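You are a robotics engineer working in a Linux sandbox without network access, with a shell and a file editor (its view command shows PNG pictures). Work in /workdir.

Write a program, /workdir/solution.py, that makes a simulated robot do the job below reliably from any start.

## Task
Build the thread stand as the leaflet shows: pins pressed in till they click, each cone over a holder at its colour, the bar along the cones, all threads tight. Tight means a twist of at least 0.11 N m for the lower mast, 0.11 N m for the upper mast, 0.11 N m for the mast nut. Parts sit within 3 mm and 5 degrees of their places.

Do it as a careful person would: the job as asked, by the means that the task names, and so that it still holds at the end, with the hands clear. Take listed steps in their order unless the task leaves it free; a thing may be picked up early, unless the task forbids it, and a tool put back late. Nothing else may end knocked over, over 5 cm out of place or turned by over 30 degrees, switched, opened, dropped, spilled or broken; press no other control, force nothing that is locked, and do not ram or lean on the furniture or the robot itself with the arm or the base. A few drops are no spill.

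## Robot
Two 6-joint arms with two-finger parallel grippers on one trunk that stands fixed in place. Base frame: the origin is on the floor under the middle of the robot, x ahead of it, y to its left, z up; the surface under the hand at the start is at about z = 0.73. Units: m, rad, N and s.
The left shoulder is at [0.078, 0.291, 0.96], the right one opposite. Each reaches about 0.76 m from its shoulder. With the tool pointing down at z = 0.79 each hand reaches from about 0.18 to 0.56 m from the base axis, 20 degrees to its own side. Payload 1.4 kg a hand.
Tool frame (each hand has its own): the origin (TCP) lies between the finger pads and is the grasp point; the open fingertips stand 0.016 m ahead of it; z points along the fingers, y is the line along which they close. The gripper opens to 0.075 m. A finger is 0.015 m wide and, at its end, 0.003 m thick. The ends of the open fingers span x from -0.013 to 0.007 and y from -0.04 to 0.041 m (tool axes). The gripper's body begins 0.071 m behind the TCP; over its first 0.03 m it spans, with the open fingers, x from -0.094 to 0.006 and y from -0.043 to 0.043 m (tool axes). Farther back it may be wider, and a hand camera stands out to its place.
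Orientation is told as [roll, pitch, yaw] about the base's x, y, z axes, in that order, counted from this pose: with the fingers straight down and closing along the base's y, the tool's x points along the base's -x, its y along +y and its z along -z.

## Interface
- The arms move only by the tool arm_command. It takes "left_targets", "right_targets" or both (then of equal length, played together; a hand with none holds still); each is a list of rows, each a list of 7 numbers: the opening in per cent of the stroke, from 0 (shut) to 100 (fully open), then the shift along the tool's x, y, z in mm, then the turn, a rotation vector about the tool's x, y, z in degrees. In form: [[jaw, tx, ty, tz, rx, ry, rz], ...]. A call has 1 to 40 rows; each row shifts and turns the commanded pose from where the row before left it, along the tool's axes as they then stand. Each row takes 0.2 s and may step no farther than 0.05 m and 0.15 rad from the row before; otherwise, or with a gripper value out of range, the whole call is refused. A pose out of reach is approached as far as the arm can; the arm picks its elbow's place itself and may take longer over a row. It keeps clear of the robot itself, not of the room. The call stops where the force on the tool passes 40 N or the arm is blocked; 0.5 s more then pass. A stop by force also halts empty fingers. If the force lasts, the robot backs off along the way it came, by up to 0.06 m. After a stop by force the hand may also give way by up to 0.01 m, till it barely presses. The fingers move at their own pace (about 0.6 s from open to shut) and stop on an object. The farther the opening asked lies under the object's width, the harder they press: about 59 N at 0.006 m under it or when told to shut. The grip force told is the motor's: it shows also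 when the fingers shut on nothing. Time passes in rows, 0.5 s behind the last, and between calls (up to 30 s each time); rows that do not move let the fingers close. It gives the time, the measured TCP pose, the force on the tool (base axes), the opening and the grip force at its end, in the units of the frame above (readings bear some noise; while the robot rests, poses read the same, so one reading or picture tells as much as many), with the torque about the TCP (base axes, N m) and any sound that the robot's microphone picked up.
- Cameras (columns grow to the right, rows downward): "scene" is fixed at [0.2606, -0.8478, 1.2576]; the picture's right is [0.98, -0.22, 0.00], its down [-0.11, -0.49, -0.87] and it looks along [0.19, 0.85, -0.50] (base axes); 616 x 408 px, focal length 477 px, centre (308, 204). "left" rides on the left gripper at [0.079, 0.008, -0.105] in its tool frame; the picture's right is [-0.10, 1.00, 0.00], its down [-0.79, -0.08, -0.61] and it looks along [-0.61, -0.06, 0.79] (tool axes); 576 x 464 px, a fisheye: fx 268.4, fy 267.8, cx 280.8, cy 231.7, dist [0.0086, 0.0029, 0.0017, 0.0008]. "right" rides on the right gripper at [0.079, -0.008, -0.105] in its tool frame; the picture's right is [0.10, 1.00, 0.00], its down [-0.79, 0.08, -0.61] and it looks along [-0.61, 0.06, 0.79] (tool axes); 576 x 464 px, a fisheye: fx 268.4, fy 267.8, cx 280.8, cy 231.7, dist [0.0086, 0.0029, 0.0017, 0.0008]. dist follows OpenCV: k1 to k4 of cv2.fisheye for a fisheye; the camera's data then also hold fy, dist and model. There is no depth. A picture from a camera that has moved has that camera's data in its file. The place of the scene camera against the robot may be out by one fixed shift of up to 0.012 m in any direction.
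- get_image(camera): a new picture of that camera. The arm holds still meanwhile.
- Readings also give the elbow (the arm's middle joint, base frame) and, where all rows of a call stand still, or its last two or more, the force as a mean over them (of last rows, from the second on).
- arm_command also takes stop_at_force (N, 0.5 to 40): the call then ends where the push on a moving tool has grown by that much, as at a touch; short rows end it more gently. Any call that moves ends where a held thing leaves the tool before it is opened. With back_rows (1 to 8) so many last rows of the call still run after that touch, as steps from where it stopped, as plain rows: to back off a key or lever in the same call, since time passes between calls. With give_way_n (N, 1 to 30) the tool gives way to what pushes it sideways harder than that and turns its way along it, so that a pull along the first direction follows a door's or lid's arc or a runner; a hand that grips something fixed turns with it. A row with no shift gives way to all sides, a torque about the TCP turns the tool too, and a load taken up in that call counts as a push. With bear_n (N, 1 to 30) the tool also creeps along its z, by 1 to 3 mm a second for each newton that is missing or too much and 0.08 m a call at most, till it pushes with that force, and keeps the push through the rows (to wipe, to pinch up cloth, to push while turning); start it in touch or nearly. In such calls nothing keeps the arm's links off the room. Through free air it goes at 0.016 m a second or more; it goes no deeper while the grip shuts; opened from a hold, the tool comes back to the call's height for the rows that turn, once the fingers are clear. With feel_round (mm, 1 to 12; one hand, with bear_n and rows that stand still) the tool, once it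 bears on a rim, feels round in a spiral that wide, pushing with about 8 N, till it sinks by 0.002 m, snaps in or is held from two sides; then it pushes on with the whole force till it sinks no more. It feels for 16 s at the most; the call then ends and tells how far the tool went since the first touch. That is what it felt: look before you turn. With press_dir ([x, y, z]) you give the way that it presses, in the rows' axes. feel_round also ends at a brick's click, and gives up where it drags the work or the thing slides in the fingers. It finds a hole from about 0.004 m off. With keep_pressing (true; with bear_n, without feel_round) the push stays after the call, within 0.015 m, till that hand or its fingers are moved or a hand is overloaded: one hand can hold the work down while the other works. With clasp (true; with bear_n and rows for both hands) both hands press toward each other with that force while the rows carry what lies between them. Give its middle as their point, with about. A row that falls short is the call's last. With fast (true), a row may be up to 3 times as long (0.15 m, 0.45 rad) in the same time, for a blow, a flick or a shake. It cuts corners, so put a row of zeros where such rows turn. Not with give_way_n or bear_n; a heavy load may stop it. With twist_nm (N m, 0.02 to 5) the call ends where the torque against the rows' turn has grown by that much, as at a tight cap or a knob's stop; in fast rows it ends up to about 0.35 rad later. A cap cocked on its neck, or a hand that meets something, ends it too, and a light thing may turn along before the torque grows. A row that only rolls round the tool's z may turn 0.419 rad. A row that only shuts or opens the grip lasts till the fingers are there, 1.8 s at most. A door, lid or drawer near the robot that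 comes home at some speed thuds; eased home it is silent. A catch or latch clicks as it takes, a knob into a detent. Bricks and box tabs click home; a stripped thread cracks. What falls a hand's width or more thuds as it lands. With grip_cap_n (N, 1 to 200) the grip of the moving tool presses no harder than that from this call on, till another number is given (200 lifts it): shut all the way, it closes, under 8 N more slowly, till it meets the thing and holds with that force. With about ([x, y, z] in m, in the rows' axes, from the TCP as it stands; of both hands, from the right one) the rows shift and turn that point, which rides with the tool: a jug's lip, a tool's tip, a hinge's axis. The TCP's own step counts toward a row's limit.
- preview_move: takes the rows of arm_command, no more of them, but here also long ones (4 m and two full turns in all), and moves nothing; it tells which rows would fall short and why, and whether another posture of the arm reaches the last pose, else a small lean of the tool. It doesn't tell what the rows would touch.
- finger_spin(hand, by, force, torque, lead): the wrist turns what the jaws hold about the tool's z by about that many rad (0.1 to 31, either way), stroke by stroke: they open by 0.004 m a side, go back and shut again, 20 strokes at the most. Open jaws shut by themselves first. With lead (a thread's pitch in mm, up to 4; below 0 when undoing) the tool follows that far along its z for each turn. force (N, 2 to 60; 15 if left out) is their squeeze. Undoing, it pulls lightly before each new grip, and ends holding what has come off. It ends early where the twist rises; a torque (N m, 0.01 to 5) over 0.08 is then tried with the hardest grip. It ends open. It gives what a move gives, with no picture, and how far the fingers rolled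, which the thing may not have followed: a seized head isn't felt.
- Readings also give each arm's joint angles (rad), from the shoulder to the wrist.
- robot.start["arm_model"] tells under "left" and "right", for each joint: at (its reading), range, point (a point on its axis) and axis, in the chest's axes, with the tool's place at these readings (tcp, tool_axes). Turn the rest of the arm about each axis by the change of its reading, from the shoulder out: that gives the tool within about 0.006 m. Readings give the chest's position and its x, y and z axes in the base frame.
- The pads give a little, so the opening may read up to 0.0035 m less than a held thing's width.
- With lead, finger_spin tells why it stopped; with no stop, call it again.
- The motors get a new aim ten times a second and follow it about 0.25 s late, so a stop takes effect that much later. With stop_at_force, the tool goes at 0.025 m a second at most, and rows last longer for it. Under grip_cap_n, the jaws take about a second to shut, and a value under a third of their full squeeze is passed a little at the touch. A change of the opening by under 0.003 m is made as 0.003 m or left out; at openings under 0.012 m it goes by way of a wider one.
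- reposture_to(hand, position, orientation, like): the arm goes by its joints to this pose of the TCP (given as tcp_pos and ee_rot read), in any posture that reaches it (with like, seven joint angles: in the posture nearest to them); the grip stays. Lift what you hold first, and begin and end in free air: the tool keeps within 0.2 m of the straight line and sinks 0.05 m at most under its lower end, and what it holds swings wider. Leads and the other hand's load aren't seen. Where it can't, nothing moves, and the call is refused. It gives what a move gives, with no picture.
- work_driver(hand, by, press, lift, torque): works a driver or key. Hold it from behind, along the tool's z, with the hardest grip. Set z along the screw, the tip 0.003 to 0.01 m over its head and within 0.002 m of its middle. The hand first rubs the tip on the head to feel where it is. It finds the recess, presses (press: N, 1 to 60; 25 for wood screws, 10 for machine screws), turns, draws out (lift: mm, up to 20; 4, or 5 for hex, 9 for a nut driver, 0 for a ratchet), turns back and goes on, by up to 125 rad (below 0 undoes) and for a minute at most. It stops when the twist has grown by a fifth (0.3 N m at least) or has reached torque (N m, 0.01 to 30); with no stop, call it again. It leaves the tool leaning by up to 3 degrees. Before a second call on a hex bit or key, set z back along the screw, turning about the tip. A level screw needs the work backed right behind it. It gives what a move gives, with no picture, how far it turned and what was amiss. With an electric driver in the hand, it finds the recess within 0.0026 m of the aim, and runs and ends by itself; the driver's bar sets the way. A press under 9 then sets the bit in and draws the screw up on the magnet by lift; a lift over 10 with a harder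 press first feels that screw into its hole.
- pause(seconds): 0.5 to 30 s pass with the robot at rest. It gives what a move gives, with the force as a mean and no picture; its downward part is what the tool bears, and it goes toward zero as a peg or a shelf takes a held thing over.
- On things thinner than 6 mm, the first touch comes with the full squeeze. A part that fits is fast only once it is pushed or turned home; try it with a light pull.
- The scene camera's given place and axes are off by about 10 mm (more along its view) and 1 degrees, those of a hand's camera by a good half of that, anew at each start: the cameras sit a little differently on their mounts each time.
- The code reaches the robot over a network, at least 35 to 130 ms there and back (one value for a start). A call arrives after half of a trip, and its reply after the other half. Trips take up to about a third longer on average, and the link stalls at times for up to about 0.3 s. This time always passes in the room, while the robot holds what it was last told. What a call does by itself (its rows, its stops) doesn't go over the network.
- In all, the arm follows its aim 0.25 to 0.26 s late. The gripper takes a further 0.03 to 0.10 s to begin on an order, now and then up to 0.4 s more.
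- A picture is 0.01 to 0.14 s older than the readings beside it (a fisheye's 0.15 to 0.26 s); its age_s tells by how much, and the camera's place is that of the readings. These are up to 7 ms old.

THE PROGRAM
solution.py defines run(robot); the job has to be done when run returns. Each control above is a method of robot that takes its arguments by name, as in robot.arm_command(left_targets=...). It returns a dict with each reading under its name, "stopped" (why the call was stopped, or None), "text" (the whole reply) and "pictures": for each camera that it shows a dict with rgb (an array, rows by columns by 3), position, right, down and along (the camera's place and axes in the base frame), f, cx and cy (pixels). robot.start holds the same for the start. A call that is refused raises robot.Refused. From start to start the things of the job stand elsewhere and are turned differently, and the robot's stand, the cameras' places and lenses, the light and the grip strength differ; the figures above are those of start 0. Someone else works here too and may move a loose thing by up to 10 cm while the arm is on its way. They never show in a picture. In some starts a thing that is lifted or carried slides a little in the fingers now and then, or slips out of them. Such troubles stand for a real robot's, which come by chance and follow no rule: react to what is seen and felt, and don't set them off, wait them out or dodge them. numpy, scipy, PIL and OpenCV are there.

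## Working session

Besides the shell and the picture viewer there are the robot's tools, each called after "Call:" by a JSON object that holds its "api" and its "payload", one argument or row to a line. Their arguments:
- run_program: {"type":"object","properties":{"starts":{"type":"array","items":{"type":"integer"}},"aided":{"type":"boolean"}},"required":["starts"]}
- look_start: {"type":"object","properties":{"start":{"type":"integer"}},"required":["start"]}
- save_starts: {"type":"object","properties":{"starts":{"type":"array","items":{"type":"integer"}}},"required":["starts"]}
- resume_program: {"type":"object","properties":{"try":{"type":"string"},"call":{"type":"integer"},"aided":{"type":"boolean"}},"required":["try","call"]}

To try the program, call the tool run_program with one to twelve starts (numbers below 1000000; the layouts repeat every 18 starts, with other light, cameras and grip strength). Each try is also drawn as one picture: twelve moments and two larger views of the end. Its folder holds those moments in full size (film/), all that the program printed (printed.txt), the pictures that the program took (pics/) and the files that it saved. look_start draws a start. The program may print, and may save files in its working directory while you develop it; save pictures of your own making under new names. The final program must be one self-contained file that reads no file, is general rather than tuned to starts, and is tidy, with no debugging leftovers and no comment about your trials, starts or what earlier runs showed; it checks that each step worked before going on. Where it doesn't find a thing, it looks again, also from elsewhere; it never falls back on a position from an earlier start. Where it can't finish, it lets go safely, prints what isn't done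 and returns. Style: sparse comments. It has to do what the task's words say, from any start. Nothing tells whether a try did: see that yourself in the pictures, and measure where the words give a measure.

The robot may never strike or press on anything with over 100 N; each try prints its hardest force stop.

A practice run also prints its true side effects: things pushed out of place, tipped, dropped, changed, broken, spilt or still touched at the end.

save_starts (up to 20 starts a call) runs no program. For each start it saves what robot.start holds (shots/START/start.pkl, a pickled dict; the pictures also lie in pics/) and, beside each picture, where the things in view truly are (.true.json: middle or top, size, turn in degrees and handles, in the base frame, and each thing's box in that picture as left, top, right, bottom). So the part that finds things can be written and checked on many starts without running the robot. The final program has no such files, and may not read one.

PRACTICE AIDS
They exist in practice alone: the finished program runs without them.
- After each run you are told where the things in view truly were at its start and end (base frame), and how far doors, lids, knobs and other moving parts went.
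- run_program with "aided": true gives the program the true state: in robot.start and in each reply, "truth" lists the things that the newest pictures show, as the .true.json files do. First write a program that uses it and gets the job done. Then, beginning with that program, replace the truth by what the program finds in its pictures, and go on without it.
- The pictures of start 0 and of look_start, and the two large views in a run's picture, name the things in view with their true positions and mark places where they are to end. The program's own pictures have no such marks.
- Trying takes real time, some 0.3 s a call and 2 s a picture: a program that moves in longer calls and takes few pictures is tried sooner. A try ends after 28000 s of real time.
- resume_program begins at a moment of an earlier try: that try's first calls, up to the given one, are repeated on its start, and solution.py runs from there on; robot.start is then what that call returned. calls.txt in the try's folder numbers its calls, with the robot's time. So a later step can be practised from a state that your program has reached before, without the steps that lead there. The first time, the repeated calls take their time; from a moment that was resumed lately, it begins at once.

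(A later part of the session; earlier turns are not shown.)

```bash
cd /workdir; cat src/10_geometry.py src/20_shapes.py
```

```text
"""Builds the thread stand: pins, masts, holders, cones, guide bar and nut."""
import contextlib
import itertools
import math
from collections import namedtuple
from functools import lru_cache

import cv2
import numpy as np
from numpy.linalg import norm
from scipy.linalg import block_diag
from scipy.sparse.csgraph import dijkstra
from scipy.spatial.transform import Rotation as Rot

TABLE = 0.73
DOWN = np.diag([-1.0, 1.0, -1.0])
UP = np.array([0.0, 0.0, 1.0])
LEVEL = np.array([1.0, 1.0, 0.0])
DEG = math.pi / 180


class Trouble(Exception):
    """A step did not work."""


class Unreachable(Trouble):
    """No hand gets at a part as things stand."""


class Slip(Trouble):
    def __init__(self, part):
        super().__init__(f"the {part.name} slipped out of the fingers")
        self.part = part


# ---------------------------------------------------------------- geometry

def unit(v):
    return np.asarray(v, float) / max(norm(v), 1e-12)


def wrap(angle, period=2 * math.pi):
    return (angle + period / 2) % period - period / 2


def rotv(v):
    return cv2.Rodrigues(np.asarray(v, float))[0]


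def pose(R=np.eye(3), p=(0, 0, 0)):
    T = np.eye(4)
    T[:3, :3], T[:3, 3] = R, p
    return T


def shift(x, y, z):
    return pose(p=(x, y, z))


def flat(x, y, yaw=0.0, z=TABLE):
    return pose(rotv([0, 0, yaw]), (x, y, z))


def raised(T, dz):
    return shift(0, 0, dz) @ T


def inv(T):
    return pose(T[:3, :3].T, -T[:3, :3].T @ T[:3, 3])


def tf(T, X):
    return np.asarray(X) @ T[:3, :3].T + T[:3, 3]


def twist(x):
    return pose(rotv(x[3:]), x[:3])


def untwist(T):
    return np.r_[T[:3, 3], Rot.from_matrix(T[:3, :3]).as_rotvec()]


def skew(p):
    return np.array([[0, -p[2], p[1]], [p[2], 0, -p[0]], [-p[1], p[0], 0]])


def adjoint(T):
    R = T[:3, :3]
    return np.block([[R, skew(T[:3, 3]) @ R], [np.zeros((3, 3)), R]])


def yaw_of(T):
    return math.atan2(T[1, 0], T[0, 0])


def lean_of(T):
    return math.acos(np.clip(T[2, 2], -1, 1))


def spread(*sigmas):
    return np.diag(np.square(sigmas))


def level_spread(T, slack, height, lean, turn):
    """The covariance of a pose that is free mainly along the table, in its own axes."""
    A = np.kron(np.eye(2), T[:3, :3].T)
    return A @ spread(slack, slack, height, lean, lean, turn) @ A.T


def rested(T, like):
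    """The pose T at the height and lean of another."""
    turn = yaw_of(T @ inv(like))
    return pose(rotv([0, 0, turn]) @ like[:3, :3], (T[0, 3], T[1, 3], like[2, 3]))


def tool_pose(p, heading, tilt):
    """The fingers point down, lean by tilt towards heading, and close level."""
    return pose(rotv([0, 0, heading]) @ rotv([0, -tilt, 0]) @ DOWN, p)


class Kinematics:
    """One arm's joints as the robot's model gives them."""

    def __init__(self, model, chest):
        pick = [0, 1, 3, 4, 5, 6]
        self.q0, self.limit = np.array(model["at"])[pick], np.array(model["range"])[pick]
        self.point = np.array(model["point"])[pick] + chest
        self.axis = np.array([unit(a) for a in np.array(model["axis"])[pick]])
        self.skews = np.array([skew(a) for a in self.axis])
        self.tool = pose(Rot.from_matrix(np.array(model["tool_axes"]).T).as_matrix(), model["tcp"] + chest)
        self.ref = np.array([0, 0, 1, 1, 1, 0]) * math.pi / 2
        T, P, A = self.chain(self.ref)
        self.foot = P[0]
        self.shoulder = np.array([P[1, 0] - P[0, 0], P[1, 2]])
        self.upper, self.fore = (P[2] - P[1])[[0, 2]], (P[3] - P[2])[[0, 2]]
        self.drop = P[3, 2] - P[4, 2]
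        self.wrist = tf(inv(T), [P[5, 0], P[5, 1], P[4, 2]])
        self.sign = np.sign([A[0, 2], A[1, 1], A[2, 1], A[3, 1], A[4, 0], -A[5, 2]])

    def chain(self, q):
        """Tool pose, joint points and joint axes, for one posture or many."""
        angle = (np.asarray(q) - self.q0)[..., None, None]
        R = np.eye(3) + np.sin(angle) * self.skews + (1 - np.cos(angle)) * (self.skews @ self.skews)
        links = np.zeros(R.shape[:-2] + (4, 4))
        links[..., :3, :3], links[..., 3, 3] = R, 1
        links[..., :3, 3] = self.point - (R @ self.point[..., None])[..., 0]
        for j in range(1, 6):
            links[..., j, :, :] = links[..., j - 1, :, :] @ links[..., j, :, :]
        R = links[..., :3, :3]
        points = (R @ self.point[..., None])[..., 0] + links[..., :3, 3]
        return links[..., 5, :, :] @ self.tool, points, (R @ self.axis[..., None])[..., 0]

    def fk(self, q):
        return self.chain(q)[0]

    def ik(self, T, margin=0.0):
        w = tf(T, self.wrist)
        az = math.atan2(w[1] - self.foot[1], w[0] - self.foot[0])
        R = rotv([0, 0, -az]) @ T[:3, :3]
        pitch = math.atan2(-R[0, 2], -R[2, 2])
        R = rotv([0, -pitch, 0]) @ R
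        side, roll = math.atan2(R[1, 2], -R[2, 2]), math.atan2(R[0, 1], -R[0, 0])
        span = np.array([math.hypot(*(w - self.foot)[:2]) + self.drop * math.sin(pitch),
                         w[2] + self.drop * math.cos(pitch)]) - self.shoulder
        a, b, c = math.hypot(*self.upper), math.hypot(*self.fore), math.hypot(*span)
        if not 0.1 < c < (a + b) * math.cos(2 * margin):
            return None
        lean = math.atan2(*span)
        up = lean - math.acos((a * a + c * c - b * b) / (2 * a * c)) - math.atan2(*self.upper)
        fore = lean + math.acos((b * b + c * c - a * a) / (2 * b * c)) - math.atan2(*self.fore)
        q = self.ref + self.sign * [az, up, fore - up, pitch - fore, side, roll]
        return q if np.all((q > self.limit[:, 0] + margin) & (q < self.limit[:, 1] - margin)) else None


# ---------------------------------------------------------------- the parts
# An edge sample is a row: point, tangent, and the colour step from the right to the left of the tangent
# as a camera sees it (zero where it may be any step).

DARK, LIGHT, ANY = (-1, -1, -1), (1, 1, 1), (0, 0, 0)
COLOURS = ("brown", "blue", "black", "red")
LABEL_STEP = {"brown": (0.1, -0.5, -0.8), "blue": (-0.7, -0.1, 0.7), "black": DARK, "red": (0.3, -0.7, -0.65)}
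PLATE, BOSS, MAST_JOINT, MAST_TOP, AXIS_Y = 0.019, 0.027, 0.137, 0.227, 0.007
STATIONS = (-0.145, -0.065, 0.065, 0.145)


def line(a, b, pitch, step=ANY):
    a, b = np.array(a, float), np.array(b, float)
    n = max(2, int(norm(b - a) / pitch))
    return np.c_[a + (np.arange(n)[:, None] + 0.5) / n * (b - a), np.tile(np.r_[unit(b - a), step], (n, 1))]


def ring(centre, r, n, step=ANY):
    a = (np.arange(n) + 0.5) * 2 * math.pi / n
    out = np.c_[np.cos(a), np.sin(a), 0 * a]
    return np.c_[centre + r * out, np.cross(UP, out), np.tile(step, (n, 1))]


def corners(x0, x1, y0, y1, z):
    return np.array([(x0, y0, z), (x1, y0, z), (x1, y1, z), (x0, y1, z)])


def stance(shape, pitch):
    """A part's pose on the ground with its middle over the origin and its top tipped forward by pitch."""
    R = rotv([0, pitch, 0])
    return pose(R, -R @ shape.middle * LEVEL - (shape.skin @ R.T)[:, 2].min() * UP)


class Lathe:
    """A turned part, given by its outline as (radius, height) in mm, and the bores in its foot and its top."""

    def __init__(self, outline, step=ANY, bores=(0, 0), rims=()):
        self.outline, self.step, self.bores, self.rims = np.array(outline) / 1000, step, np.array(bores) / 1000, rims
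        self.radius, self.height = self.outline.max(0)
        self.size = max(self.radius, self.height / 2)
        spans = [(a, b) for a, b in zip(self.outline, self.outline[1:]) if b[1] - a[1] > 0.002]
        self.solids, self.slices, balls = [], [], []
        for a, b in spans:
            cuts = np.linspace(a, b, int((b[1] - a[1]) / 0.03) + 2)
            for lo, hi in zip(cuts, cuts[1:]):
                self.solids.append((0, 0, 0, 0, max(lo[0], hi[0]), lo[1], hi[1]))
                self.slices.append(np.vstack([ring((0, 0, z), r, 12)[:, :3] for r, z in (lo, hi)]))
            for r, z in np.linspace(a, b, int((b[1] - a[1]) / 0.012) + 2):
                rim = ring((0, 0, z), r - 0.004, 8)[:, :3] if r > 0.005 else [(0, 0, z)]
                balls += [(*p[:2], np.clip(z, 0.004, self.height - 0.004), 0.004) for p in rim]
        self.balls, self.core = np.array(balls), np.outer([0.3, 0.45, 0.6], self.height * UP)
        z = np.unique(np.r_[self.outline[:, 1], np.arange(0, self.height, 0.012)])
        self.skin = np.vstack([np.c_[side * self.radius_at(z), 0 * z, z] for side in (1, -1)])
        z = np.linspace(0.07, 0.93, 7) * self.height
        r = self.radius_at(z)
        self.middle = np.average(z, weights=r * r) * UP
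        self.inner = np.vstack([np.c_[0 * z, side * np.maximum(r - 0.004, 0), z] for side in (-0.8, 0, 0.8)])
        self.outer = np.vstack([*(np.c_[0 * z, side * (r + 0.008), z] for side in (1, -1)),
                                np.outer([-0.01, self.height + 0.01] * 2, UP)])
        self.pitches = [[0.0], np.arange(57, 124, 3) * DEG] + [[math.pi]] * int(self.height < 2 * self.radius)

    def radius_at(self, z):
        return np.interp(z, self.outline[:, 1], self.outline[:, 0])

    def hides(self, X, eye):
        along = np.geomspace(0.0015, 0.12, 20)[:, None, None]
        P = X + along * (eye - X) / norm(eye - X, axis=1, keepdims=True)
        r = np.interp(P[..., 2], self.outline[:, 1], self.outline[:, 0], left=0, right=0)
        return (np.hypot(P[..., 0], P[..., 1]) < r - 0.0002).any(0)

    def edges(self, eye):
        rho, phi = math.hypot(eye[0], eye[1]), math.atan2(eye[1], eye[0])
        found = []
        for (r0, z0), (r1, z1) in zip(self.outline, self.outline[1:]):
            if z1 - z0 < 0.004:
                continue
            c = (r0 + (r1 - r0) / (z1 - z0) * (eye[2] - z0)) / max(rho, 1e-6)
            for side in (1, -1) if abs(c) < 0.98 else ():
                a = phi + side * math.acos(c)
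                ends = [(r * math.cos(a), r * math.sin(a), z) for r, z in ((r0, z0), (r1, z1))]
                found.append(line(*ends[::side], 0.003, self.step))
        for r, z in np.array(self.rims).reshape(-1, 2) / 1000:
            found.append(ring((0, 0, z), r, int(np.clip(r * 2000, 12, 36))))
        for r, z, side in zip(self.bores, (0, self.height), (-1, 1)):
            if r and side * (eye[2] - z) > 0.1 * rho:
                found.append(ring((0, 0, z), r, 16, side * np.array(DARK)))
        E = np.vstack(found)
        return E[~self.hides(E[:, :3], eye)]


class Block:
    """A box that stands on its frame's origin."""

    def __init__(self, length, width, low, high):
        self.x, self.y, self.low, self.height = length / 2, width / 2, low, high
        self.radius = self.size = math.hypot(self.x, self.y)
        self.solids = [(0, 0, self.x, self.y, 0, 0, high)]
        cuts = np.linspace(-self.x, self.x, int(length / 0.04) + 2)
        self.slices = [np.vstack([corners(a, b, -self.y, self.y, z) for z in (low, high)])
                       for a, b in zip(cuts, cuts[1:])]
        r, self.core = high / 2, np.array([(share * self.x, 0, 0.7 * high) for share in (-0.7, -0.1, 0.1, 0.7)])
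        self.balls = np.array([(x, y, r, r) for x in np.linspace(r - self.x, self.x - r, int(length / 0.015))
                               for y in (r - self.y, self.y - r)])

    def sides(self, eye):
        """The four top edges, and whether the side face under each is in view."""
        top = corners(-self.x, self.x, -self.y, self.y, self.height)
        seen = (eye[1] < -self.y, eye[0] > self.x, eye[1] > self.y, eye[0] < -self.x)
        return zip(top, np.roll(top, -1, 0), seen)


class Tinted(Block):
    """A yellow or wooden block, with holes along its top."""

    def __init__(self, length, width, height, holes=()):
        super().__init__(length, width, 0, height)
        self.holes, self.middle, self.pitches = holes, height / 2 * UP, [np.arange(-30, 31, 2) * DEG]
        self.skin = np.outer(np.linspace(-self.x, self.x, 28), (1, 0, 0))
        self.inner = self.skin[1::2] + self.middle
        self.outer = np.vstack([*(self.inner + (0, side * (self.y + 0.009), 0) for side in (1, -1)),
                                np.outer((-1, 1) * 3, (self.x + 0.012, 0, 0)) + self.middle])

    def edges(self, eye):
        step, found = (0.5, 0.2, -0.8), []
        for a, b, seen in self.sides(eye):
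            if eye[2] > self.height:
                found.append(line(a, b, 0.006, LIGHT if seen else step))
            elif seen:
                found.append(line(b, a, 0.006, step))
            if seen:
                found.append(line(a * (1, 1, 0), b * (1, 1, 0), 0.006, step))
        if eye[2] > self.height + 0.02:
            found += [ring((x, 0, self.height), r, 10, DARK) for x, r in self.holes]
        return np.vstack(found)


class Base(Block):
    def __init__(self):
        super().__init__(0.39, 0.11, 0.004, PLATE)
        self.solids += [(0, AXIS_Y, 0, 0, 0.013, 0, BOSS), (0, AXIS_Y, 0, 0, 0.004, 0, BOSS + 0.012)]
        self.order, self.filled = None, set()

    def edges(self, eye):
        found = [line(a, b, 0.007, LIGHT if seen else DARK) for a, b, seen in self.sides(eye)]
        for k, x in enumerate(STATIONS):
            if k not in self.filled:
                found.append(ring((x, AXIS_Y, PLATE), 0.004, 12, DARK))
            label = corners(x - 0.025, x + 0.025, -0.051, -0.033, PLATE)
            step = LABEL_STEP[self.order[k]] if self.order else ANY
            found += [line(a, b, 0.004, step) for a, b in zip(label, np.roll(label, -1, 0))]
        return np.vstack(found)


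PIN = Lathe([(3.2, 0), (3.9, 0.8), (3.9, 79.2), (3.2, 80)], rims=[(3.6, 0.4), (3.6, 79.6)])
LOWER = Lathe([(8.6, 0), (8.6, 110), (4, 110.1), (4, 122)], rims=[(8.6, 0), (8.4, 110), (3.7, 122)])
UPPER = Lathe([(8.6, 0), (8.6, 90), (4, 90.1), (4, 116)], rims=[(8.6, 0), (8.4, 90), (3.7, 116)])
HOLDER = Lathe([(22, 0), (21.5, 8), (15.5, 37)], LIGHT, bores=(4.6, 4.6), rims=[(22, 0), (15.5, 37)])
CONE = Lathe([(26, 0), (26, 8), (28.8, 9), (20.5, 93), (12.7, 99), (12, 110)], bores=(0, 9.5),
             rims=[(26, 0), (28.8, 9), (20.5, 93), (12.7, 99), (12, 110)])
NUT = Lathe([(13.7, 0), (13.7, 22)], DARK, bores=(4, 0), rims=[(13.7, 0), (13.5, 22)])
BAR = Tinted(0.316, 0.018, 0.012, [(0, 0.0045)] + [(x, 0.0028) for x in STATIONS])
EDGEWISE = Tinted(0.316, 0.012, 0.018)
PIN_RACK = Tinted(0.18, 0.044, 0.028)
MAST_RACK = Tinted(0.11, 0.05, 0.014)

FAST = (PIN, LOWER, UPPER)
THREADED = {LOWER: 0.004, UPPER: 0.004, NUT: 0.008}
PITCH, TWIST = 0.00125, 0.28

# How a part is held: the grasp's height and its way back from the middle, the opening to come with, the width held.
Hold = namedtuple("Hold", "height back gape across")
HOLDS = {PIN: Hold(0.056, 0, 0.026, 0.008), LOWER: Hold(0.082, 0, 0.04, 0.018), UPPER: Hold(0.064, 0, 0.04, 0.018),
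         HOLDER: Hold(0.022, 0, 0.066, 0.041), CONE: Hold(0.074, 0, 0.074, 0.047), NUT: Hold(0.0185, 0, 0.05, 0.028),
         BAR: Hold(0.0195, 0.04, 0.042, 0.018), EDGEWISE: Hold(0.024, 0.02, 0.03, 0.012)}

# Where parts go, in the leaflet's order: the foot's place in the base's frame, the height at which the part
# meets its mate, and the play there.
Seat = namedtuple("Seat", "x z entry play")
SEATS = {PIN: [Seat(x, PLATE - 0.012, PLATE, 0.0016) for x in STATIONS],
         LOWER: [Seat(0, BOSS, BOSS + 0.012, 0.0022)],
         UPPER: [Seat(0, MAST_JOINT, MAST_JOINT + 0.012, 0.0022)],
         HOLDER: [Seat(x, PLATE, PLATE + 0.068, 0.0018) for x in STATIONS],
         CONE: [Seat(x, PLATE, PLATE + 0.068, 0.006) for x in STATIONS],
         BAR: [Seat(0, MAST_TOP, MAST_TOP + 0.026, 0.0014)],
         NUT: [Seat(0, MAST_TOP + 0.012, MAST_TOP + 0.026, 0.0022)]}

# What is on the table: name, shape, paint, number.
Kind = namedtuple("Kind", "name shape paint count")
KINDS = {kind.name: kind for kind in [
    *(Kind(f"{colour} thread cone", CONE, colour, 1) for colour in COLOURS),
    Kind("thread guide bar", BAR, "yellow", 1), Kind("pin block", PIN_RACK, "wood", 1),
    Kind("peg board", MAST_RACK, "wood", 1), Kind("lower mast", LOWER, "dark", 1),
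    Kind("upper mast", UPPER, "steel", 1), Kind("spool pin", PIN, "steel", 4),
    Kind("cone holder", HOLDER, "cream", 4), Kind("mast nut", NUT, "dark", 1)]}
MAST_SLOTS = ("peg board", (-0.03, 0.03), 0.016)
SLOTS = {PIN: ("pin block", (-0.066, -0.022, 0.022, 0.066), 0.006), LOWER: MAST_SLOTS, UPPER: MAST_SLOTS}


class Thing:
    """Something at the pose T; seat is its pose in the base's frame once it is part of the stand."""

    def __init__(self, name, shape, T, seat=None):
        self.name, self.shape, self.T, self.seat, self.slot = name, shape, T, seat, None
        self.fallen, self.under = lean_of(T) > 0.05 or shape is EDGEWISE, []
        self.relayed = shape in FAST  # if need be it goes to its seat from hand to hand, not by way of the table

    @property
    def p(self):
        return self.T[:3, 3]

    @property
    def middle(self):
        return tf(self.T, self.shape.middle)

    def reversed(self, way):
        """The part end for end in its place, shifted by way along itself."""
        other = Thing(self.name, self.shape, self.T @ pose(DOWN, (self.shape.height + way) * UP))
        other.under = self.under
        return other

    def doubt(self, slack, height, lean, turn):
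        """The covariance of its pose if it may have shifted on the table; how a fallen part lies is less sure."""
        if not self.fallen:
            return level_spread(self.T, slack, height, lean, turn)
        A = adjoint(shift(*self.shape.middle))
        return A @ level_spread(self.T, slack, 2 * height, 10 * lean, min(slack / self.shape.size, 0.2)) @ A.T


def attitude(thing):
    """The heading towards which a part is tipped, and by how much."""
    if isinstance(thing.shape, Lathe):
        return math.atan2(thing.T[1, 2], thing.T[0, 2]), lean_of(thing.T)
    return yaw_of(thing.T), -math.asin(thing.T[2, 0])


class Solids:
    """Distances from points to a set of things."""

    def __init__(self, things):
        rows = [(inv(t.T), s) for t in things for s in t.shape.solids]
        self.frames = np.array([T[:3] for T, _ in rows])
        self.size = np.array([s for _, s in rows], float)

    def distance(self, X):
        P = (X @ self.frames[:, :, :3].reshape(-1, 3).T).reshape(X.shape[:-1] + (-1, 3)) + self.frames[:, :, 3]
        cx, cy, hx, hy, r, z0, z1 = self.size.T
        dx, dy = np.abs(P[..., 0] - cx) - hx, np.abs(P[..., 1] - cy) - hy
        side = np.hypot(np.maximum(dx, 0), np.maximum(dy, 0)) + np.minimum(np.maximum(dx, dy), 0) - r
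        cap = np.maximum(z0 - P[..., 2], P[..., 2] - z1)
        return (np.hypot(np.maximum(side, 0), np.maximum(cap, 0)) + np.minimum(np.maximum(side, cap), 0)).min(-1)


# The finger in slices from its tip back: z, front x, back x, thickness.
FINGER = np.array([(16, 7, 2, 2.5), (8, 7, -7, 4.5), (0, 7, -13, 6), (-10, 7, -20, 8), (-25, 7, -33, 14),
                   (-40, 7, -52, 21), (-52, 7, -94, 25), (-71, 7, -94, 25)]) / 1000


def finger_slices(width):
    cuts = [[corners(back, front, side * width / 2, side * (width / 2 + thick), z)
             for z, front, back, thick in FINGER] for side in (1, -1)]
    body = [np.vstack([corners(-0.094, 0.008, y, y + 0.03, z) for z in (-0.062, -0.13)])
            for y in (-0.06, -0.03, 0, 0.03)]
    return [np.vstack(pair) for side in cuts for pair in zip(side, side[1:])] + body


def hand_balls(width, camera):
    fingers = [(3, 13.5, 2.5), (3, 7, 3), (-4, 6, 3), (3, -2, 4), (-9, -3, 4), (1, -14, 5), (-16, -14, 5),
               (-1, -28, 8), (-26, -28, 8), (-5, -45, 12), (-27, -45, 12), (-50, -49, 12),
               (-6, -63, 13), (-32, -63, 13), (-57, -63, 13), (-82, -63, 13)]
    balls = [(x, side * (width * 500 + r), z, r) for x, z, r in fingers for side in (1, -1)]
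    balls += [(x, y, -87, 17) for x in (-9, -44, -79) for y in (-30, 0, 30)]
    balls += [(-44, 0, -125, 42), (-44, 0, -165, 45), (20, 0, -122, 12), (50, 0, -118, 12)]
    return np.vstack([np.array(balls) / 1000, np.r_[tf(camera, (0, 0, -0.01)), 0.022]])
```

```bash
cd /workdir; cat src/30_vision.py src/35_finding.py
```

```text
# ---------------------------------------------------------------- seeing

class View:
    """A hand camera's picture; T is where the camera is held to be."""

    def __init__(self, picture):
        self.rgb = picture["rgb"]
        self.f, self.c = np.array([picture["f"], picture["fy"]]), np.array([picture["cx"], picture["cy"]])
        self.k = picture["dist"]
        axes = np.array([picture["right"], picture["down"], picture["along"]]).T
        self.T = pose(Rot.from_matrix(axes).as_matrix(), picture["position"])
        rows, cols = np.indices(self.rgb.shape[:2])
        self.inside = np.hypot(cols - self.c[0], rows - self.c[1]) < 280
        self.inside[:3] = self.inside[-3:] = self.inside[:, :3] = self.inside[:, -3:] = False
        self.gain, self.covers = 170 / max(np.percentile(self.rgb[self.inside], 90), 30), []

    @property
    @lru_cache(6)
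    def img(self):
        return cv2.GaussianBlur(self.rgb.astype(np.float32) * np.float32(self.gain), (0, 0), 0.6)

    def pixels(self, X):
        r = np.hypot(X[..., 0], X[..., 1]) + 1e-12
        t = np.arctan2(r, X[..., 2])
        bent = t * (1 + np.polyval(np.r_[self.k[::-1], 0], np.minimum(t * t, 2.0)))
        return X[..., :2] * (bent / r)[..., None] * self.f + self.c

    def project(self, X):
        return self.pixels(tf(inv(self.T), X))

    def rays(self, uv):
        m = (np.asarray(uv, float) - self.c) / self.f
        bent = t = norm(m, axis=-1, keepdims=True) + 1e-12
        for _ in range(4):
            t = bent / (1 + np.polyval(np.r_[self.k[::-1], 0], t * t))
        return np.concatenate([m / bent * np.sin(t), np.cos(t)], -1) @ self.T[:3, :3].T

    @staticmethod
    def sample(image, uv, how=cv2.INTER_LINEAR):
        grid = uv.astype(np.float32).reshape(-1, uv.shape[-2], 2)
        return cv2.remap(image, grid, None, how).reshape(uv.shape[:-1] + image.shape[2:])

    def cover(self, owner, T, slices):
        """Notes what a thing hides of the picture."""
        for X in slices:
            X = tf(inv(self.T) @ T, X)
            uv = self.pixels(X)
            if X[:, 2].min() > -0.02 and np.ptp(uv, axis=0).max() < 500:
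                hull = cv2.convexHull(np.round(uv).astype(np.int32))
                self.covers.append((norm(X.mean(0)) if owner != "hand" else norm(X, axis=1).min(), owner, hull))
        self.covers.sort(key=lambda c: -c[0])

    def depth(self, but=()):
        out = np.full(self.inside.shape, 9.0, np.float32)
        for distance, owner, hull in self.covers:
            if owner not in but:
                cv2.fillConvexPoly(out, hull, distance)
        return np.where(self.inside, cv2.erode(out, np.ones((5, 5), np.uint8)), 0).astype(np.float32)

    @lru_cache(18)
    def tints(self):
        """Each pixel's colour against that of the bare table."""
        L = np.log(self.img + 4)
        F = np.dstack([L.mean(-1), L[..., 0] - L[..., 2], L[..., 1] - (L[..., 0] + L[..., 2]) / 2])
        uv = np.moveaxis(np.indices(F.shape[:2], np.float32)[::-1], 0, -1)
        place = (uv - np.float32(self.c)) / 280
        basis = np.dstack([np.ones_like(L[..., 0]), place, (place ** 2).sum(-1)])
        rays = self.rays(uv[::4, ::4])
        X = self.T[:3, 3] + rays * (self.T[2, 3] - TABLE) / np.maximum(-rays[..., 2:], 1e-3)
        bare = (np.abs(X[..., 0] - 0.5) < 0.17) & (np.abs(X[..., 1]) < 0.46) & (self.depth()[::4, ::4] > 1)
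        A, S = basis[::4, ::4][bare], F[::4, ::4][bare]
        model = np.zeros((4, 3))
        model[0] = np.median(S if len(S) > 50 else F[self.inside], 0)
        for width in (3, 2, 1.5, 1) if len(S) > 50 else ():
            w = A / (1 + np.square((S - A @ model) / (0.1, 0.03, 0.02) / width).sum(1, keepdims=True)) ** 2
            model = np.linalg.solve(w.T @ A + np.diag([0, 2, 2, 2]), w.T @ S)
        return F - basis @ np.float32(model)

    @lru_cache(8)
    def slope(self, blur):
        soft = cv2.GaussianBlur(self.img, (0, 0), blur)
        return [cv2.Sobel(soft, cv2.CV_32F, *d, ksize=1) * (0.6 + 0.7 * blur) for d in ((1, 0), (0, 1))]


class Sight:
    """A shape's edges as one view should show them; the shape lies at offset in the frame T."""

    def __init__(self, view, depth, shape, T, offset=np.eye(4)):
        self.view = view
        C = inv(view.T) @ T
        E = shape.edges(inv(C @ offset)[:3, 3])
        E = np.c_[tf(offset, E[:, :3]), E[:, 3:6] @ offset[:3, :3].T, E[:, 6:]]
        X = tf(C, E[:, :3])
        uv = view.pixels(X)
        free = view.sample(depth, uv, cv2.INTER_NEAREST) > norm(X, axis=1)
        self.share = free.mean()
        self.E, X, self.uv = E[free], X[free], uv[free]
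        tangent = view.pixels(X + 1e-4 * self.E[:, 3:6] @ C[:3, :3].T) - self.uv
        self.tangent = tangent / (norm(tangent, axis=1, keepdims=True) + 1e-12)
        self.normal = self.tangent[:, ::-1] * (1, -1)
        D = np.stack([(view.pixels(X + 1e-5 * C[:3, k]) - self.uv) / 1e-5 for k in range(3)], -1)
        self.flow = np.concatenate([D, np.cross(self.E[:, None, :3], D)], -1)
        self.J = np.einsum("nk,nkj->nj", self.normal, self.flow)
        self.upright = np.abs(self.E[:, 5]) > 0.5
        self.signed = self.E[:, 6:].any(1)
        self.step = (self.E[:, 6:] / (norm(self.E[:, 6:], axis=1, keepdims=True) + 1e-9)).astype(np.float32)

    def strength(self, G):
        return np.where(self.signed, np.maximum((G * self.step).sum(-1), 0), norm(G, axis=-1))

    def scores(self, moves, blur):
        """How well the picture bears out each small move of the shape."""
        uv = self.uv + (moves @ self.flow.reshape(-1, 6).T).reshape(len(moves), -1, 2)
        gx, gy = (self.view.sample(g, uv) for g in self.view.slope(blur))
        n = self.normal.astype(np.float32)
        across = self.strength(gx * n[:, :1] + gy * n[:, 1:])
        along = norm(gx * n[:, 1:] - gy * n[:, :1], axis=-1)
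        s = np.maximum(across - 0.7 * along, 0)
        return (s / (s + 12)).sum(1)

    def offsets(self, reach):
        """The way to the likeliest edge along each normal, in pixels, and its weight."""
        s = np.arange(-reach - 1, reach + 1.01, 0.5)
        P = sum(self.view.sample(self.view.img, self.uv + s[:, None, None] * self.normal + k * self.tangent)
                for k in (-1, 0, 1)) / 3
        S, s = self.strength(P[2:] - P[:-2]), s[1:-1]
        peaks = np.where((S[1:-1] >= S[:-2]) & (S[1:-1] > S[2:]), S[1:-1], 0)
        k = (np.minimum(peaks, 30) * np.exp(-0.5 * (s[1:-1, None] / (0.6 * reach)) ** 2)).argmax(0) + 1
        i = np.arange(len(k))
        a, b, c = S[k - 1, i], S[k, i], S[k + 1, i]
        return s[k] + 0.25 * np.clip((a - c) / (a - 2 * b + c - 1e-9), -1, 1), np.clip((peaks[k - 1, i] - 3) / 9, 0, 1)


class Fit:
    """The pose of joined things that best explains some views, from a guess T (covariance in its own axes)."""

    def __init__(self, views, things, T, cov, search=True):
        self.pieces = [(v, v.depth([t, *t.under]), t.shape, inv(things[0].T) @ t.T) for v in views for t in things]
        self.guess, self.prior = T, np.linalg.inv(cov)
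        self.merit, self.T, self.info, self.score, self.count, self.share = -np.inf, T, np.zeros((6, 6)), 0.0, 0, 0.0
        starts = self.search(cov) if search else [T]
        results = [self.refine(start) for start in starts]
        if results:
            self.merit, self.T, self.info, self.score, self.count, self.share = max(results, key=lambda r: r[0])

    def sights(self, T):
        sights = [Sight(view, depth, shape, T, offset) for view, depth, shape, offset in self.pieces]
        return [s for s in sights if len(s.E) > 5]

    def search(self, cov):
        rng = np.random.default_rng(0)
        sights = self.sights(self.guess)
        if not sights:
            return []
        root = np.linalg.cholesky(cov)
        flow = np.vstack([s.J for s in sights]) @ root
        size, axes = np.linalg.eigh(flow.T @ flow / len(flow))
        size = np.sqrt(np.maximum(size, 1e-9))
        draws = rng.normal(size=(int(np.clip(150 * np.prod(np.maximum(size / 1.5, 1)), 200, 2500)), 6)) * 1.2
        grain = float(np.clip(np.prod(np.maximum(4 * size, 1.5)) ** (1 / 6) / 2, 1, 3))
        for blur in (round(grain), 1, 1):
            value = sum(s.scores(draws @ axes.T @ root.T, blur) for s in sights) - 0.5 * (draws ** 2).sum(1)
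            best = []
            for k in np.argsort(-value)[:200]:
                if all(norm((draws[k] - other) * size) > 2.0 for other in best):
                    best.append(draws[k])
                if len(best) == 5:
                    break
            jitter = rng.normal(size=(60, 6)) * np.minimum(0.8 * blur / size, 0.5) * (np.arange(60) > 0)[:, None]
            draws = np.vstack([b + jitter for b in best])
        return [self.guess @ twist(root @ axes @ b) for b in best[:3]]

    def refine(self, T):
        """Least squares on the edges; a seventh unknown is how much blur swells the upright outlines."""
        info, score, count, share, merit = np.zeros((7, 7)), 0.0, 0, 0.0, -np.inf
        prior = block_diag(self.prior, 0.4 ** -2)
        for reach in (4, 3, 2, 2):
            sights = self.sights(T)
            if not sights:
                break
            J = np.vstack([np.c_[s.J, s.upright] for s in sights])
            offset, weight = np.hstack([s.offsets(reach) for s in sights])
            off, move, sigma = np.r_[untwist(inv(self.guess) @ T), 0], np.zeros(7), 0.25 * reach
            for _ in range(4):
                w = weight / (1 + ((offset - J @ move) / sigma) ** 2) ** 2 / (2 * sigma) ** 2
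                info = J.T @ (w[:, None] * J)
                move = np.linalg.solve(info + prior, J.T @ (w * offset) - prior @ off)
            T = T @ twist(move[:6])
            hits = (weight * np.exp(-0.5 * ((offset - J @ move) / 0.7) ** 2)).sum()
            score, count, share = hits / len(J), len(J), max(s.share for s in sights)
            merit = hits - 0.3 * count - 0.5 * (off + move) @ prior @ (off + move)
        return merit, T, info[:6, :6], score, count, share

    @property
    def cov(self):
        return np.linalg.inv(self.info + self.prior)


def camera_doubt(view, T, metres, radians):
    """What the doubt about a camera's pose means for a thing at T, in that thing's axes."""
    A = adjoint(inv(T) @ view.T)
    return A @ spread(*[metres] * 3, *[radians] * 3) @ A.T


def fingertips(views):
    """The two open fingertips in a camera's picture, from pictures with changing backgrounds."""
    grey = np.percentile([v.img.mean(-1) for v in views], 75, axis=0).astype(np.float32)
    cx, cy = views[0].c.astype(int)
    dark = np.percentile(grey[cy + 40:cy + 90, cx - 130:cx + 130], 15)
    light = np.percentile(grey[cy - 100:cy - 70, cx - 100:cx + 100], 40)
    fine = cv2.resize(grey, None, fx=4, fy=4, interpolation=cv2.INTER_CUBIC)
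    tips = []
    for x0, x1 in ((cx - 125, cx), (cx + 10, cx + 135)):
        window = fine[4 * (cy - 70):4 * (cy + 30), 4 * x0:4 * x1]
        level = (dark + light) / 2
        for _ in range(2):
            _, parts = cv2.connectedComponents((window < level).astype(np.uint8))
            rows, cols = np.nonzero(parts == np.bincount(np.r_[0, parts[-1][parts[-1] > 0]]).argmax())
            top, middle = rows.min(), cols[rows < rows.min() + 12].mean()
            level = (dark + np.median(window[max(top - 24, 0):top + 1, max(int(middle) - 20, 0):int(middle) + 20])) / 2
        tips.append((x0 + (middle - 1.5) / 4, cy - 70 + (top - 2) / 4))
    return np.array(tips)




# ---------------------------------------------------------------- finding things
# A paint is a tint against the bare table (lightness, red over blue, green over both, as logarithms) and its scatter.

PAINTS = {"table": ((0, 0, 0), (0.1, 0.02, 0.012)), "plate": ((-0.47, -0.07, 0.02), (0.12, 0.025, 0.015)),
          "cream": ((0.15, 0.09, 0.005), (0.2, 0.022, 0.015)), "wood": ((-0.5, 0.46, 0.07), (0.25, 0.06, 0.02)),
          "yellow": ((-0.3, 1.25, 0.42), (0.3, 0.3, 0.12)), "steel": ((-0.32, 0.02, 0.005), (0.1, 0.03, 0.015)),
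          "dark": ((-1.2, 0.015, 0), (0.28, 0.04, 0.025)), "black": ((-1.85, -0.02, 0), (0.3, 0.07, 0.04)),
          "brown": ((-1.5, 0.6, -0.01), (0.3, 0.1, 0.04)), "blue": ((-1.0, -0.62, 0.01), (0.35, 0.1, 0.04)),
          "red": ((-1.5, 1.04, -0.57), (0.35, 0.15, 0.08))}
CELL = 0.004
CELLS = np.moveaxis(np.mgrid[0.12:0.82:CELL, -0.68:0.68:CELL], 0, -1)


def likeness(tints, paint):
    mean, scatter = np.float32(PAINTS[paint])
    return 1 / (1 + (np.square((tints - mean) / scatter).sum(-1) / 8) ** 2)


def evidence(views, X, paint, against="table", but=()):
    """For points: 1 where all views show this paint there, -1 where they show the other. Also how many views told."""
    total, count = np.zeros(X.shape[:-1]), np.zeros(X.shape[:-1])
    for view in views:
        uv = view.project(X)
        free = view.sample(view.depth(but), uv, cv2.INTER_NEAREST) > norm(X - view.T[:3, 3], axis=-1)
        tints = view.sample(view.tints(), uv)
        total += free * (likeness(tints, paint) - (likeness(tints, against) if against else 0))
        count += free
    return total / (count + 0.5), count


def cells_at(z):
    return np.dstack([CELLS, np.full(CELLS.shape[:2], TABLE + z)])


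def bare_table(views):
    """How surely each cell was seen to be bare table."""
    bare = [evidence([view], cells_at(0), "table", None)[0] for view in views]
    return np.float32(np.minimum(np.sum(bare, 0), 1))


def sweep(views, bare, paint, outline, z, yaws=(0.0,), allowed=True):
    """Places on the table where a flat cut through a thing, at the height z, would explain the colours seen."""
    seen = evidence(views, cells_at(z), paint)[0].astype(np.float32)
    filled, half = np.maximum(seen, 0) ** 2, int(norm(outline, axis=1).max() / CELL) + 10
    near = np.moveaxis(np.mgrid[-half:half + 1, -half:half + 1], 0, -1) * CELL
    sides = np.roll(outline, -1, 0) - outline
    normals = sides[:, ::-1] * (1, -1) / norm(sides, axis=1, keepdims=True)

    def outside(P):
        return (P @ normals.T - (outline * normals).sum(1)).max(-1)

    def mean(image, mask):
        return cv2.filter2D(image, -1, np.float32(mask / mask.sum()), borderType=cv2.BORDER_CONSTANT)

    scores = []
    for yaw in yaws:
        gap = outside(near @ rotv([0, 0, yaw])[:2, :2])
        score = mean(seen, gap < max(-0.002, gap.min() + 0.0025)) - 1.5 * mean(filled, (gap > 0.005) & (gap < 0.016))
        scores.append(score * np.minimum(2.5 * mean(bare, (gap > 0.008) & (gap < 0.035)), 1))
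    best, turn = np.where(allowed, np.max(scores, 0), -1), np.argmax(scores, 0)
    while best.max() > 0.15:
        cell = np.unravel_index(best.argmax(), best.shape)
        p, yaw = CELLS[cell], yaws[turn[cell]]
        for _ in range(2):
            own = outside((CELLS - p) @ rotv([0, 0, yaw])[:2, :2]) < 0.006
            weight = filled[own] + 1e-9
            p = np.average(CELLS[own], 0, weight)
            (xx, xy), (_, yy) = np.cov(CELLS[own].T, aweights=weight)
            yaw += wrap(math.atan2(2 * xy, xx - yy) / 2 - yaw, math.pi) * (len(yaws) > 1)
        yield float(best[cell]), flat(*p, yaw)
        best[outside((CELLS - CELLS[cell]) @ rotv([0, 0, yaw])[:2, :2]) < 0.02] = -1


def standing(views, bare, shape, paint, allowed=True, foot=0.0):
    if isinstance(shape, Lathe):
        z, yaws = 0.45 * shape.height, (0.0,)
        outline = ring((0, 0, 0), shape.radius_at(z), 12)
    else:
        z, yaws = shape.height - 0.004 * (paint != "plate"), np.arange(45) * 4 * DEG
        outline = corners(-shape.x, shape.x, -shape.y, shape.y, 0)
    for score, T in sweep(views, bare, paint, outline[:, :2], foot + z, yaws, allowed):
        yield score, raised(T, foot)


def confirm(views, thing, slack):
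    """Fits a thing's edges in the views that show most of it. Gives the mean score, the pose and the merit."""
    sizes = [(len(s.E) * s.share / norm(v.T[:3, 3] - thing.p), k) for k, v in enumerate(views)
             for s in [Sight(v, v.depth([thing, *thing.under]), thing.shape, thing.T)] if s.share > 0.4]
    best = [views[k] for _, k in sorted(sizes, reverse=True)[:3 + thing.fallen]]
    if not best:
        return 0.0, thing.T, -np.inf
    turn = slack / max(norm(thing.shape.balls[:, :3] @ thing.T[:2, :3].T, axis=1).max(), 0.05)
    T = Fit(best, [thing], thing.T, thing.doubt(slack, 0.0005, 0.002, turn)).T
    cov = level_spread(T, 0.001, 0.0005, 0.002, 0.005)
    fits = [Fit([v], [thing], T, cov + camera_doubt(v, T, 0.001, 0.002), False) for v in best]
    return float(np.mean([fit.score for fit in fits])), T, float(np.mean([fit.merit for fit in fits]))


def relief(things):
    """The height of what stands on each cell."""
    top = np.zeros(CELLS.shape[:2], np.float32)
    for X in sorted((tf(t.T, X) for t in things for X in t.shape.slices), key=lambda X: X[:, 2].max()):
        outline = np.int32(np.round((X[:, 1::-1] - CELLS[0, 0, ::-1]) / CELL))
        cv2.fillConvexPoly(top, cv2.convexHull(outline), X[:, 2].max() - TABLE)
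    return top


def lookup(grid, X):
    index = np.int32(np.round((X - np.r_[CELLS[0, 0], TABLE + CELL / 2][:X.shape[-1]]) / CELL))
    return grid[tuple(np.clip(index[..., k], 0, n - 1) for k, n in enumerate(grid.shape))]


def signs(view, paint):
    """How much each pixel speaks for a paint; steel mirrors its surroundings and shows mostly by its contrast."""
    tints = view.tints()
    shown = likeness(tints, paint) - np.maximum(likeness(tints, "table"), likeness(tints, "plate"))
    if paint == "steel":
        contrast = cv2.GaussianBlur(np.hypot(*np.gradient(tints[..., 0])), (0, 0), 1.2) ** 2
        shown = np.maximum(shown / 2, 2 * contrast / (contrast + 0.04 ** 2) - 1)
        shown = (shown + cv2.morphologyEx(shown, cv2.MORPH_CLOSE, cv2.getStructuringElement(cv2.MORPH_ELLIPSE, (11, 11)))) / 2
    return shown


def volume(views, paint, base):
    """The evidence for a paint in each cell of the space over the table."""
    X = np.float32(np.stack([cells_at(z) for z in np.arange(CELL / 2, 0.15, CELL)], 2))
    total, count = np.zeros((2, *X.shape[:3]), np.float32)
    for view in views:
        depths = view.depth(), view.depth([base])
        shown = np.minimum(signs(view, paint), np.where(depths[1] < 9, 0.2 if paint == "steel" else 1, 1)).astype(np.float32)
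        for k in range(X.shape[2]):
            uv, distance = view.project(X[:, :, k]), norm(X[:, :, k] - view.T[:3, 3], axis=-1)
            weight = (view.sample(depths[k * CELL > PLATE], uv, cv2.INTER_NEAREST) > distance) * (0.3 / distance) ** 2
            total[:, :, k] += weight * view.sample(shown, uv)
            count[:, :, k] += weight
    return total / (count + 0.5)


def resting(seen, top, known, shape):
    """The likeliest poses of a part that has come to rest anyhow: on the table, on other things or across them."""
    every = 1 + int(shape.radius > 0.02)
    known = cv2.GaussianBlur(known, (0, 0), 0.025 / CELL)
    likely = seen.max(-1) * np.minimum(2.5 * known, 1)
    cells = CELLS[::every, ::every].reshape(-1, 2)[np.argsort(-likely[::every, ::every], axis=None)[:2500 // every ** 2]]
    for pitches in shape.pitches:
        R = np.array([rotv([0, pitch, 0]) for pitch in pitches])
        skin, found = (shape.skin - shape.middle) @ R.transpose(0, 2, 1), []
        for yaw in np.arange(0, 360, 4 if len(pitches) > 1 else 90) * DEG:
            turn = rotv([0, 0, yaw])
            heights = (lookup(top, cells[:, None, None] + skin[..., :1] * turn[:2, 0]) - skin[..., 2]).max(-1)
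            middle, A = np.c_[cells, TABLE + heights.min(1)], turn @ R[heights.argmin(1)]
            inner, outer = (lookup(seen, middle[:, None] + (X - shape.middle) @ A.transpose(0, 2, 1))
                            for X in (shape.inner, shape.outer))
            score = (inner.mean(1) - np.maximum(outer, 0).mean(1)) * np.minimum(2.5 * lookup(known, cells), 1)
            found += [(score[k], pose(A[k], middle[k] - A[k] @ shape.middle)) for k in np.argsort(-score)[:40]]
        kept = []
        for score, T in sorted(found, key=lambda f: -f[0]):
            if score < 0.12 or len(kept) == (10 if len(pitches) > 1 else 4):
                break
            if not any(norm(tf(T - other, shape.middle)) < 0.015 + 0.25 * shape.size
                       and np.trace(T[:3, :3].T @ other[:3, :3]) > (2 if len(pitches) > 1 else -2) for other in kept):
                kept.append(T)
                yield score, T


def label_order(sightings):
    """The colours of the base's labels, from views of it and its pose in each."""
    cost = np.zeros((4, 4))
    for view, T in sightings:
        depth = view.depth()
        for k, x in enumerate(STATIONS):
            X = tf(T, np.mgrid[x - 0.022:x + 0.0221:0.002, -0.048:-0.0359:0.002, PLATE:1].reshape(3, -1).T)
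            uv = view.project(X)
            if np.all(view.sample(depth, uv, cv2.INTER_NEAREST) > norm(X - view.T[:3, 3], axis=1) - 0.04):
                tints = view.sample(view.tints(), uv)
                hue = tints[tints[:, 0] < np.median(tints[:, 0])].mean(0)[1:]
                cost[k] += [norm((hue - 0.7 * np.array(PAINTS[c][0][1:])) * (1, 2)) for c in COLOURS]
    return tuple(COLOURS[c] for c in min(itertools.permutations(range(4)), key=lambda order: cost[range(4), order].sum()))
```

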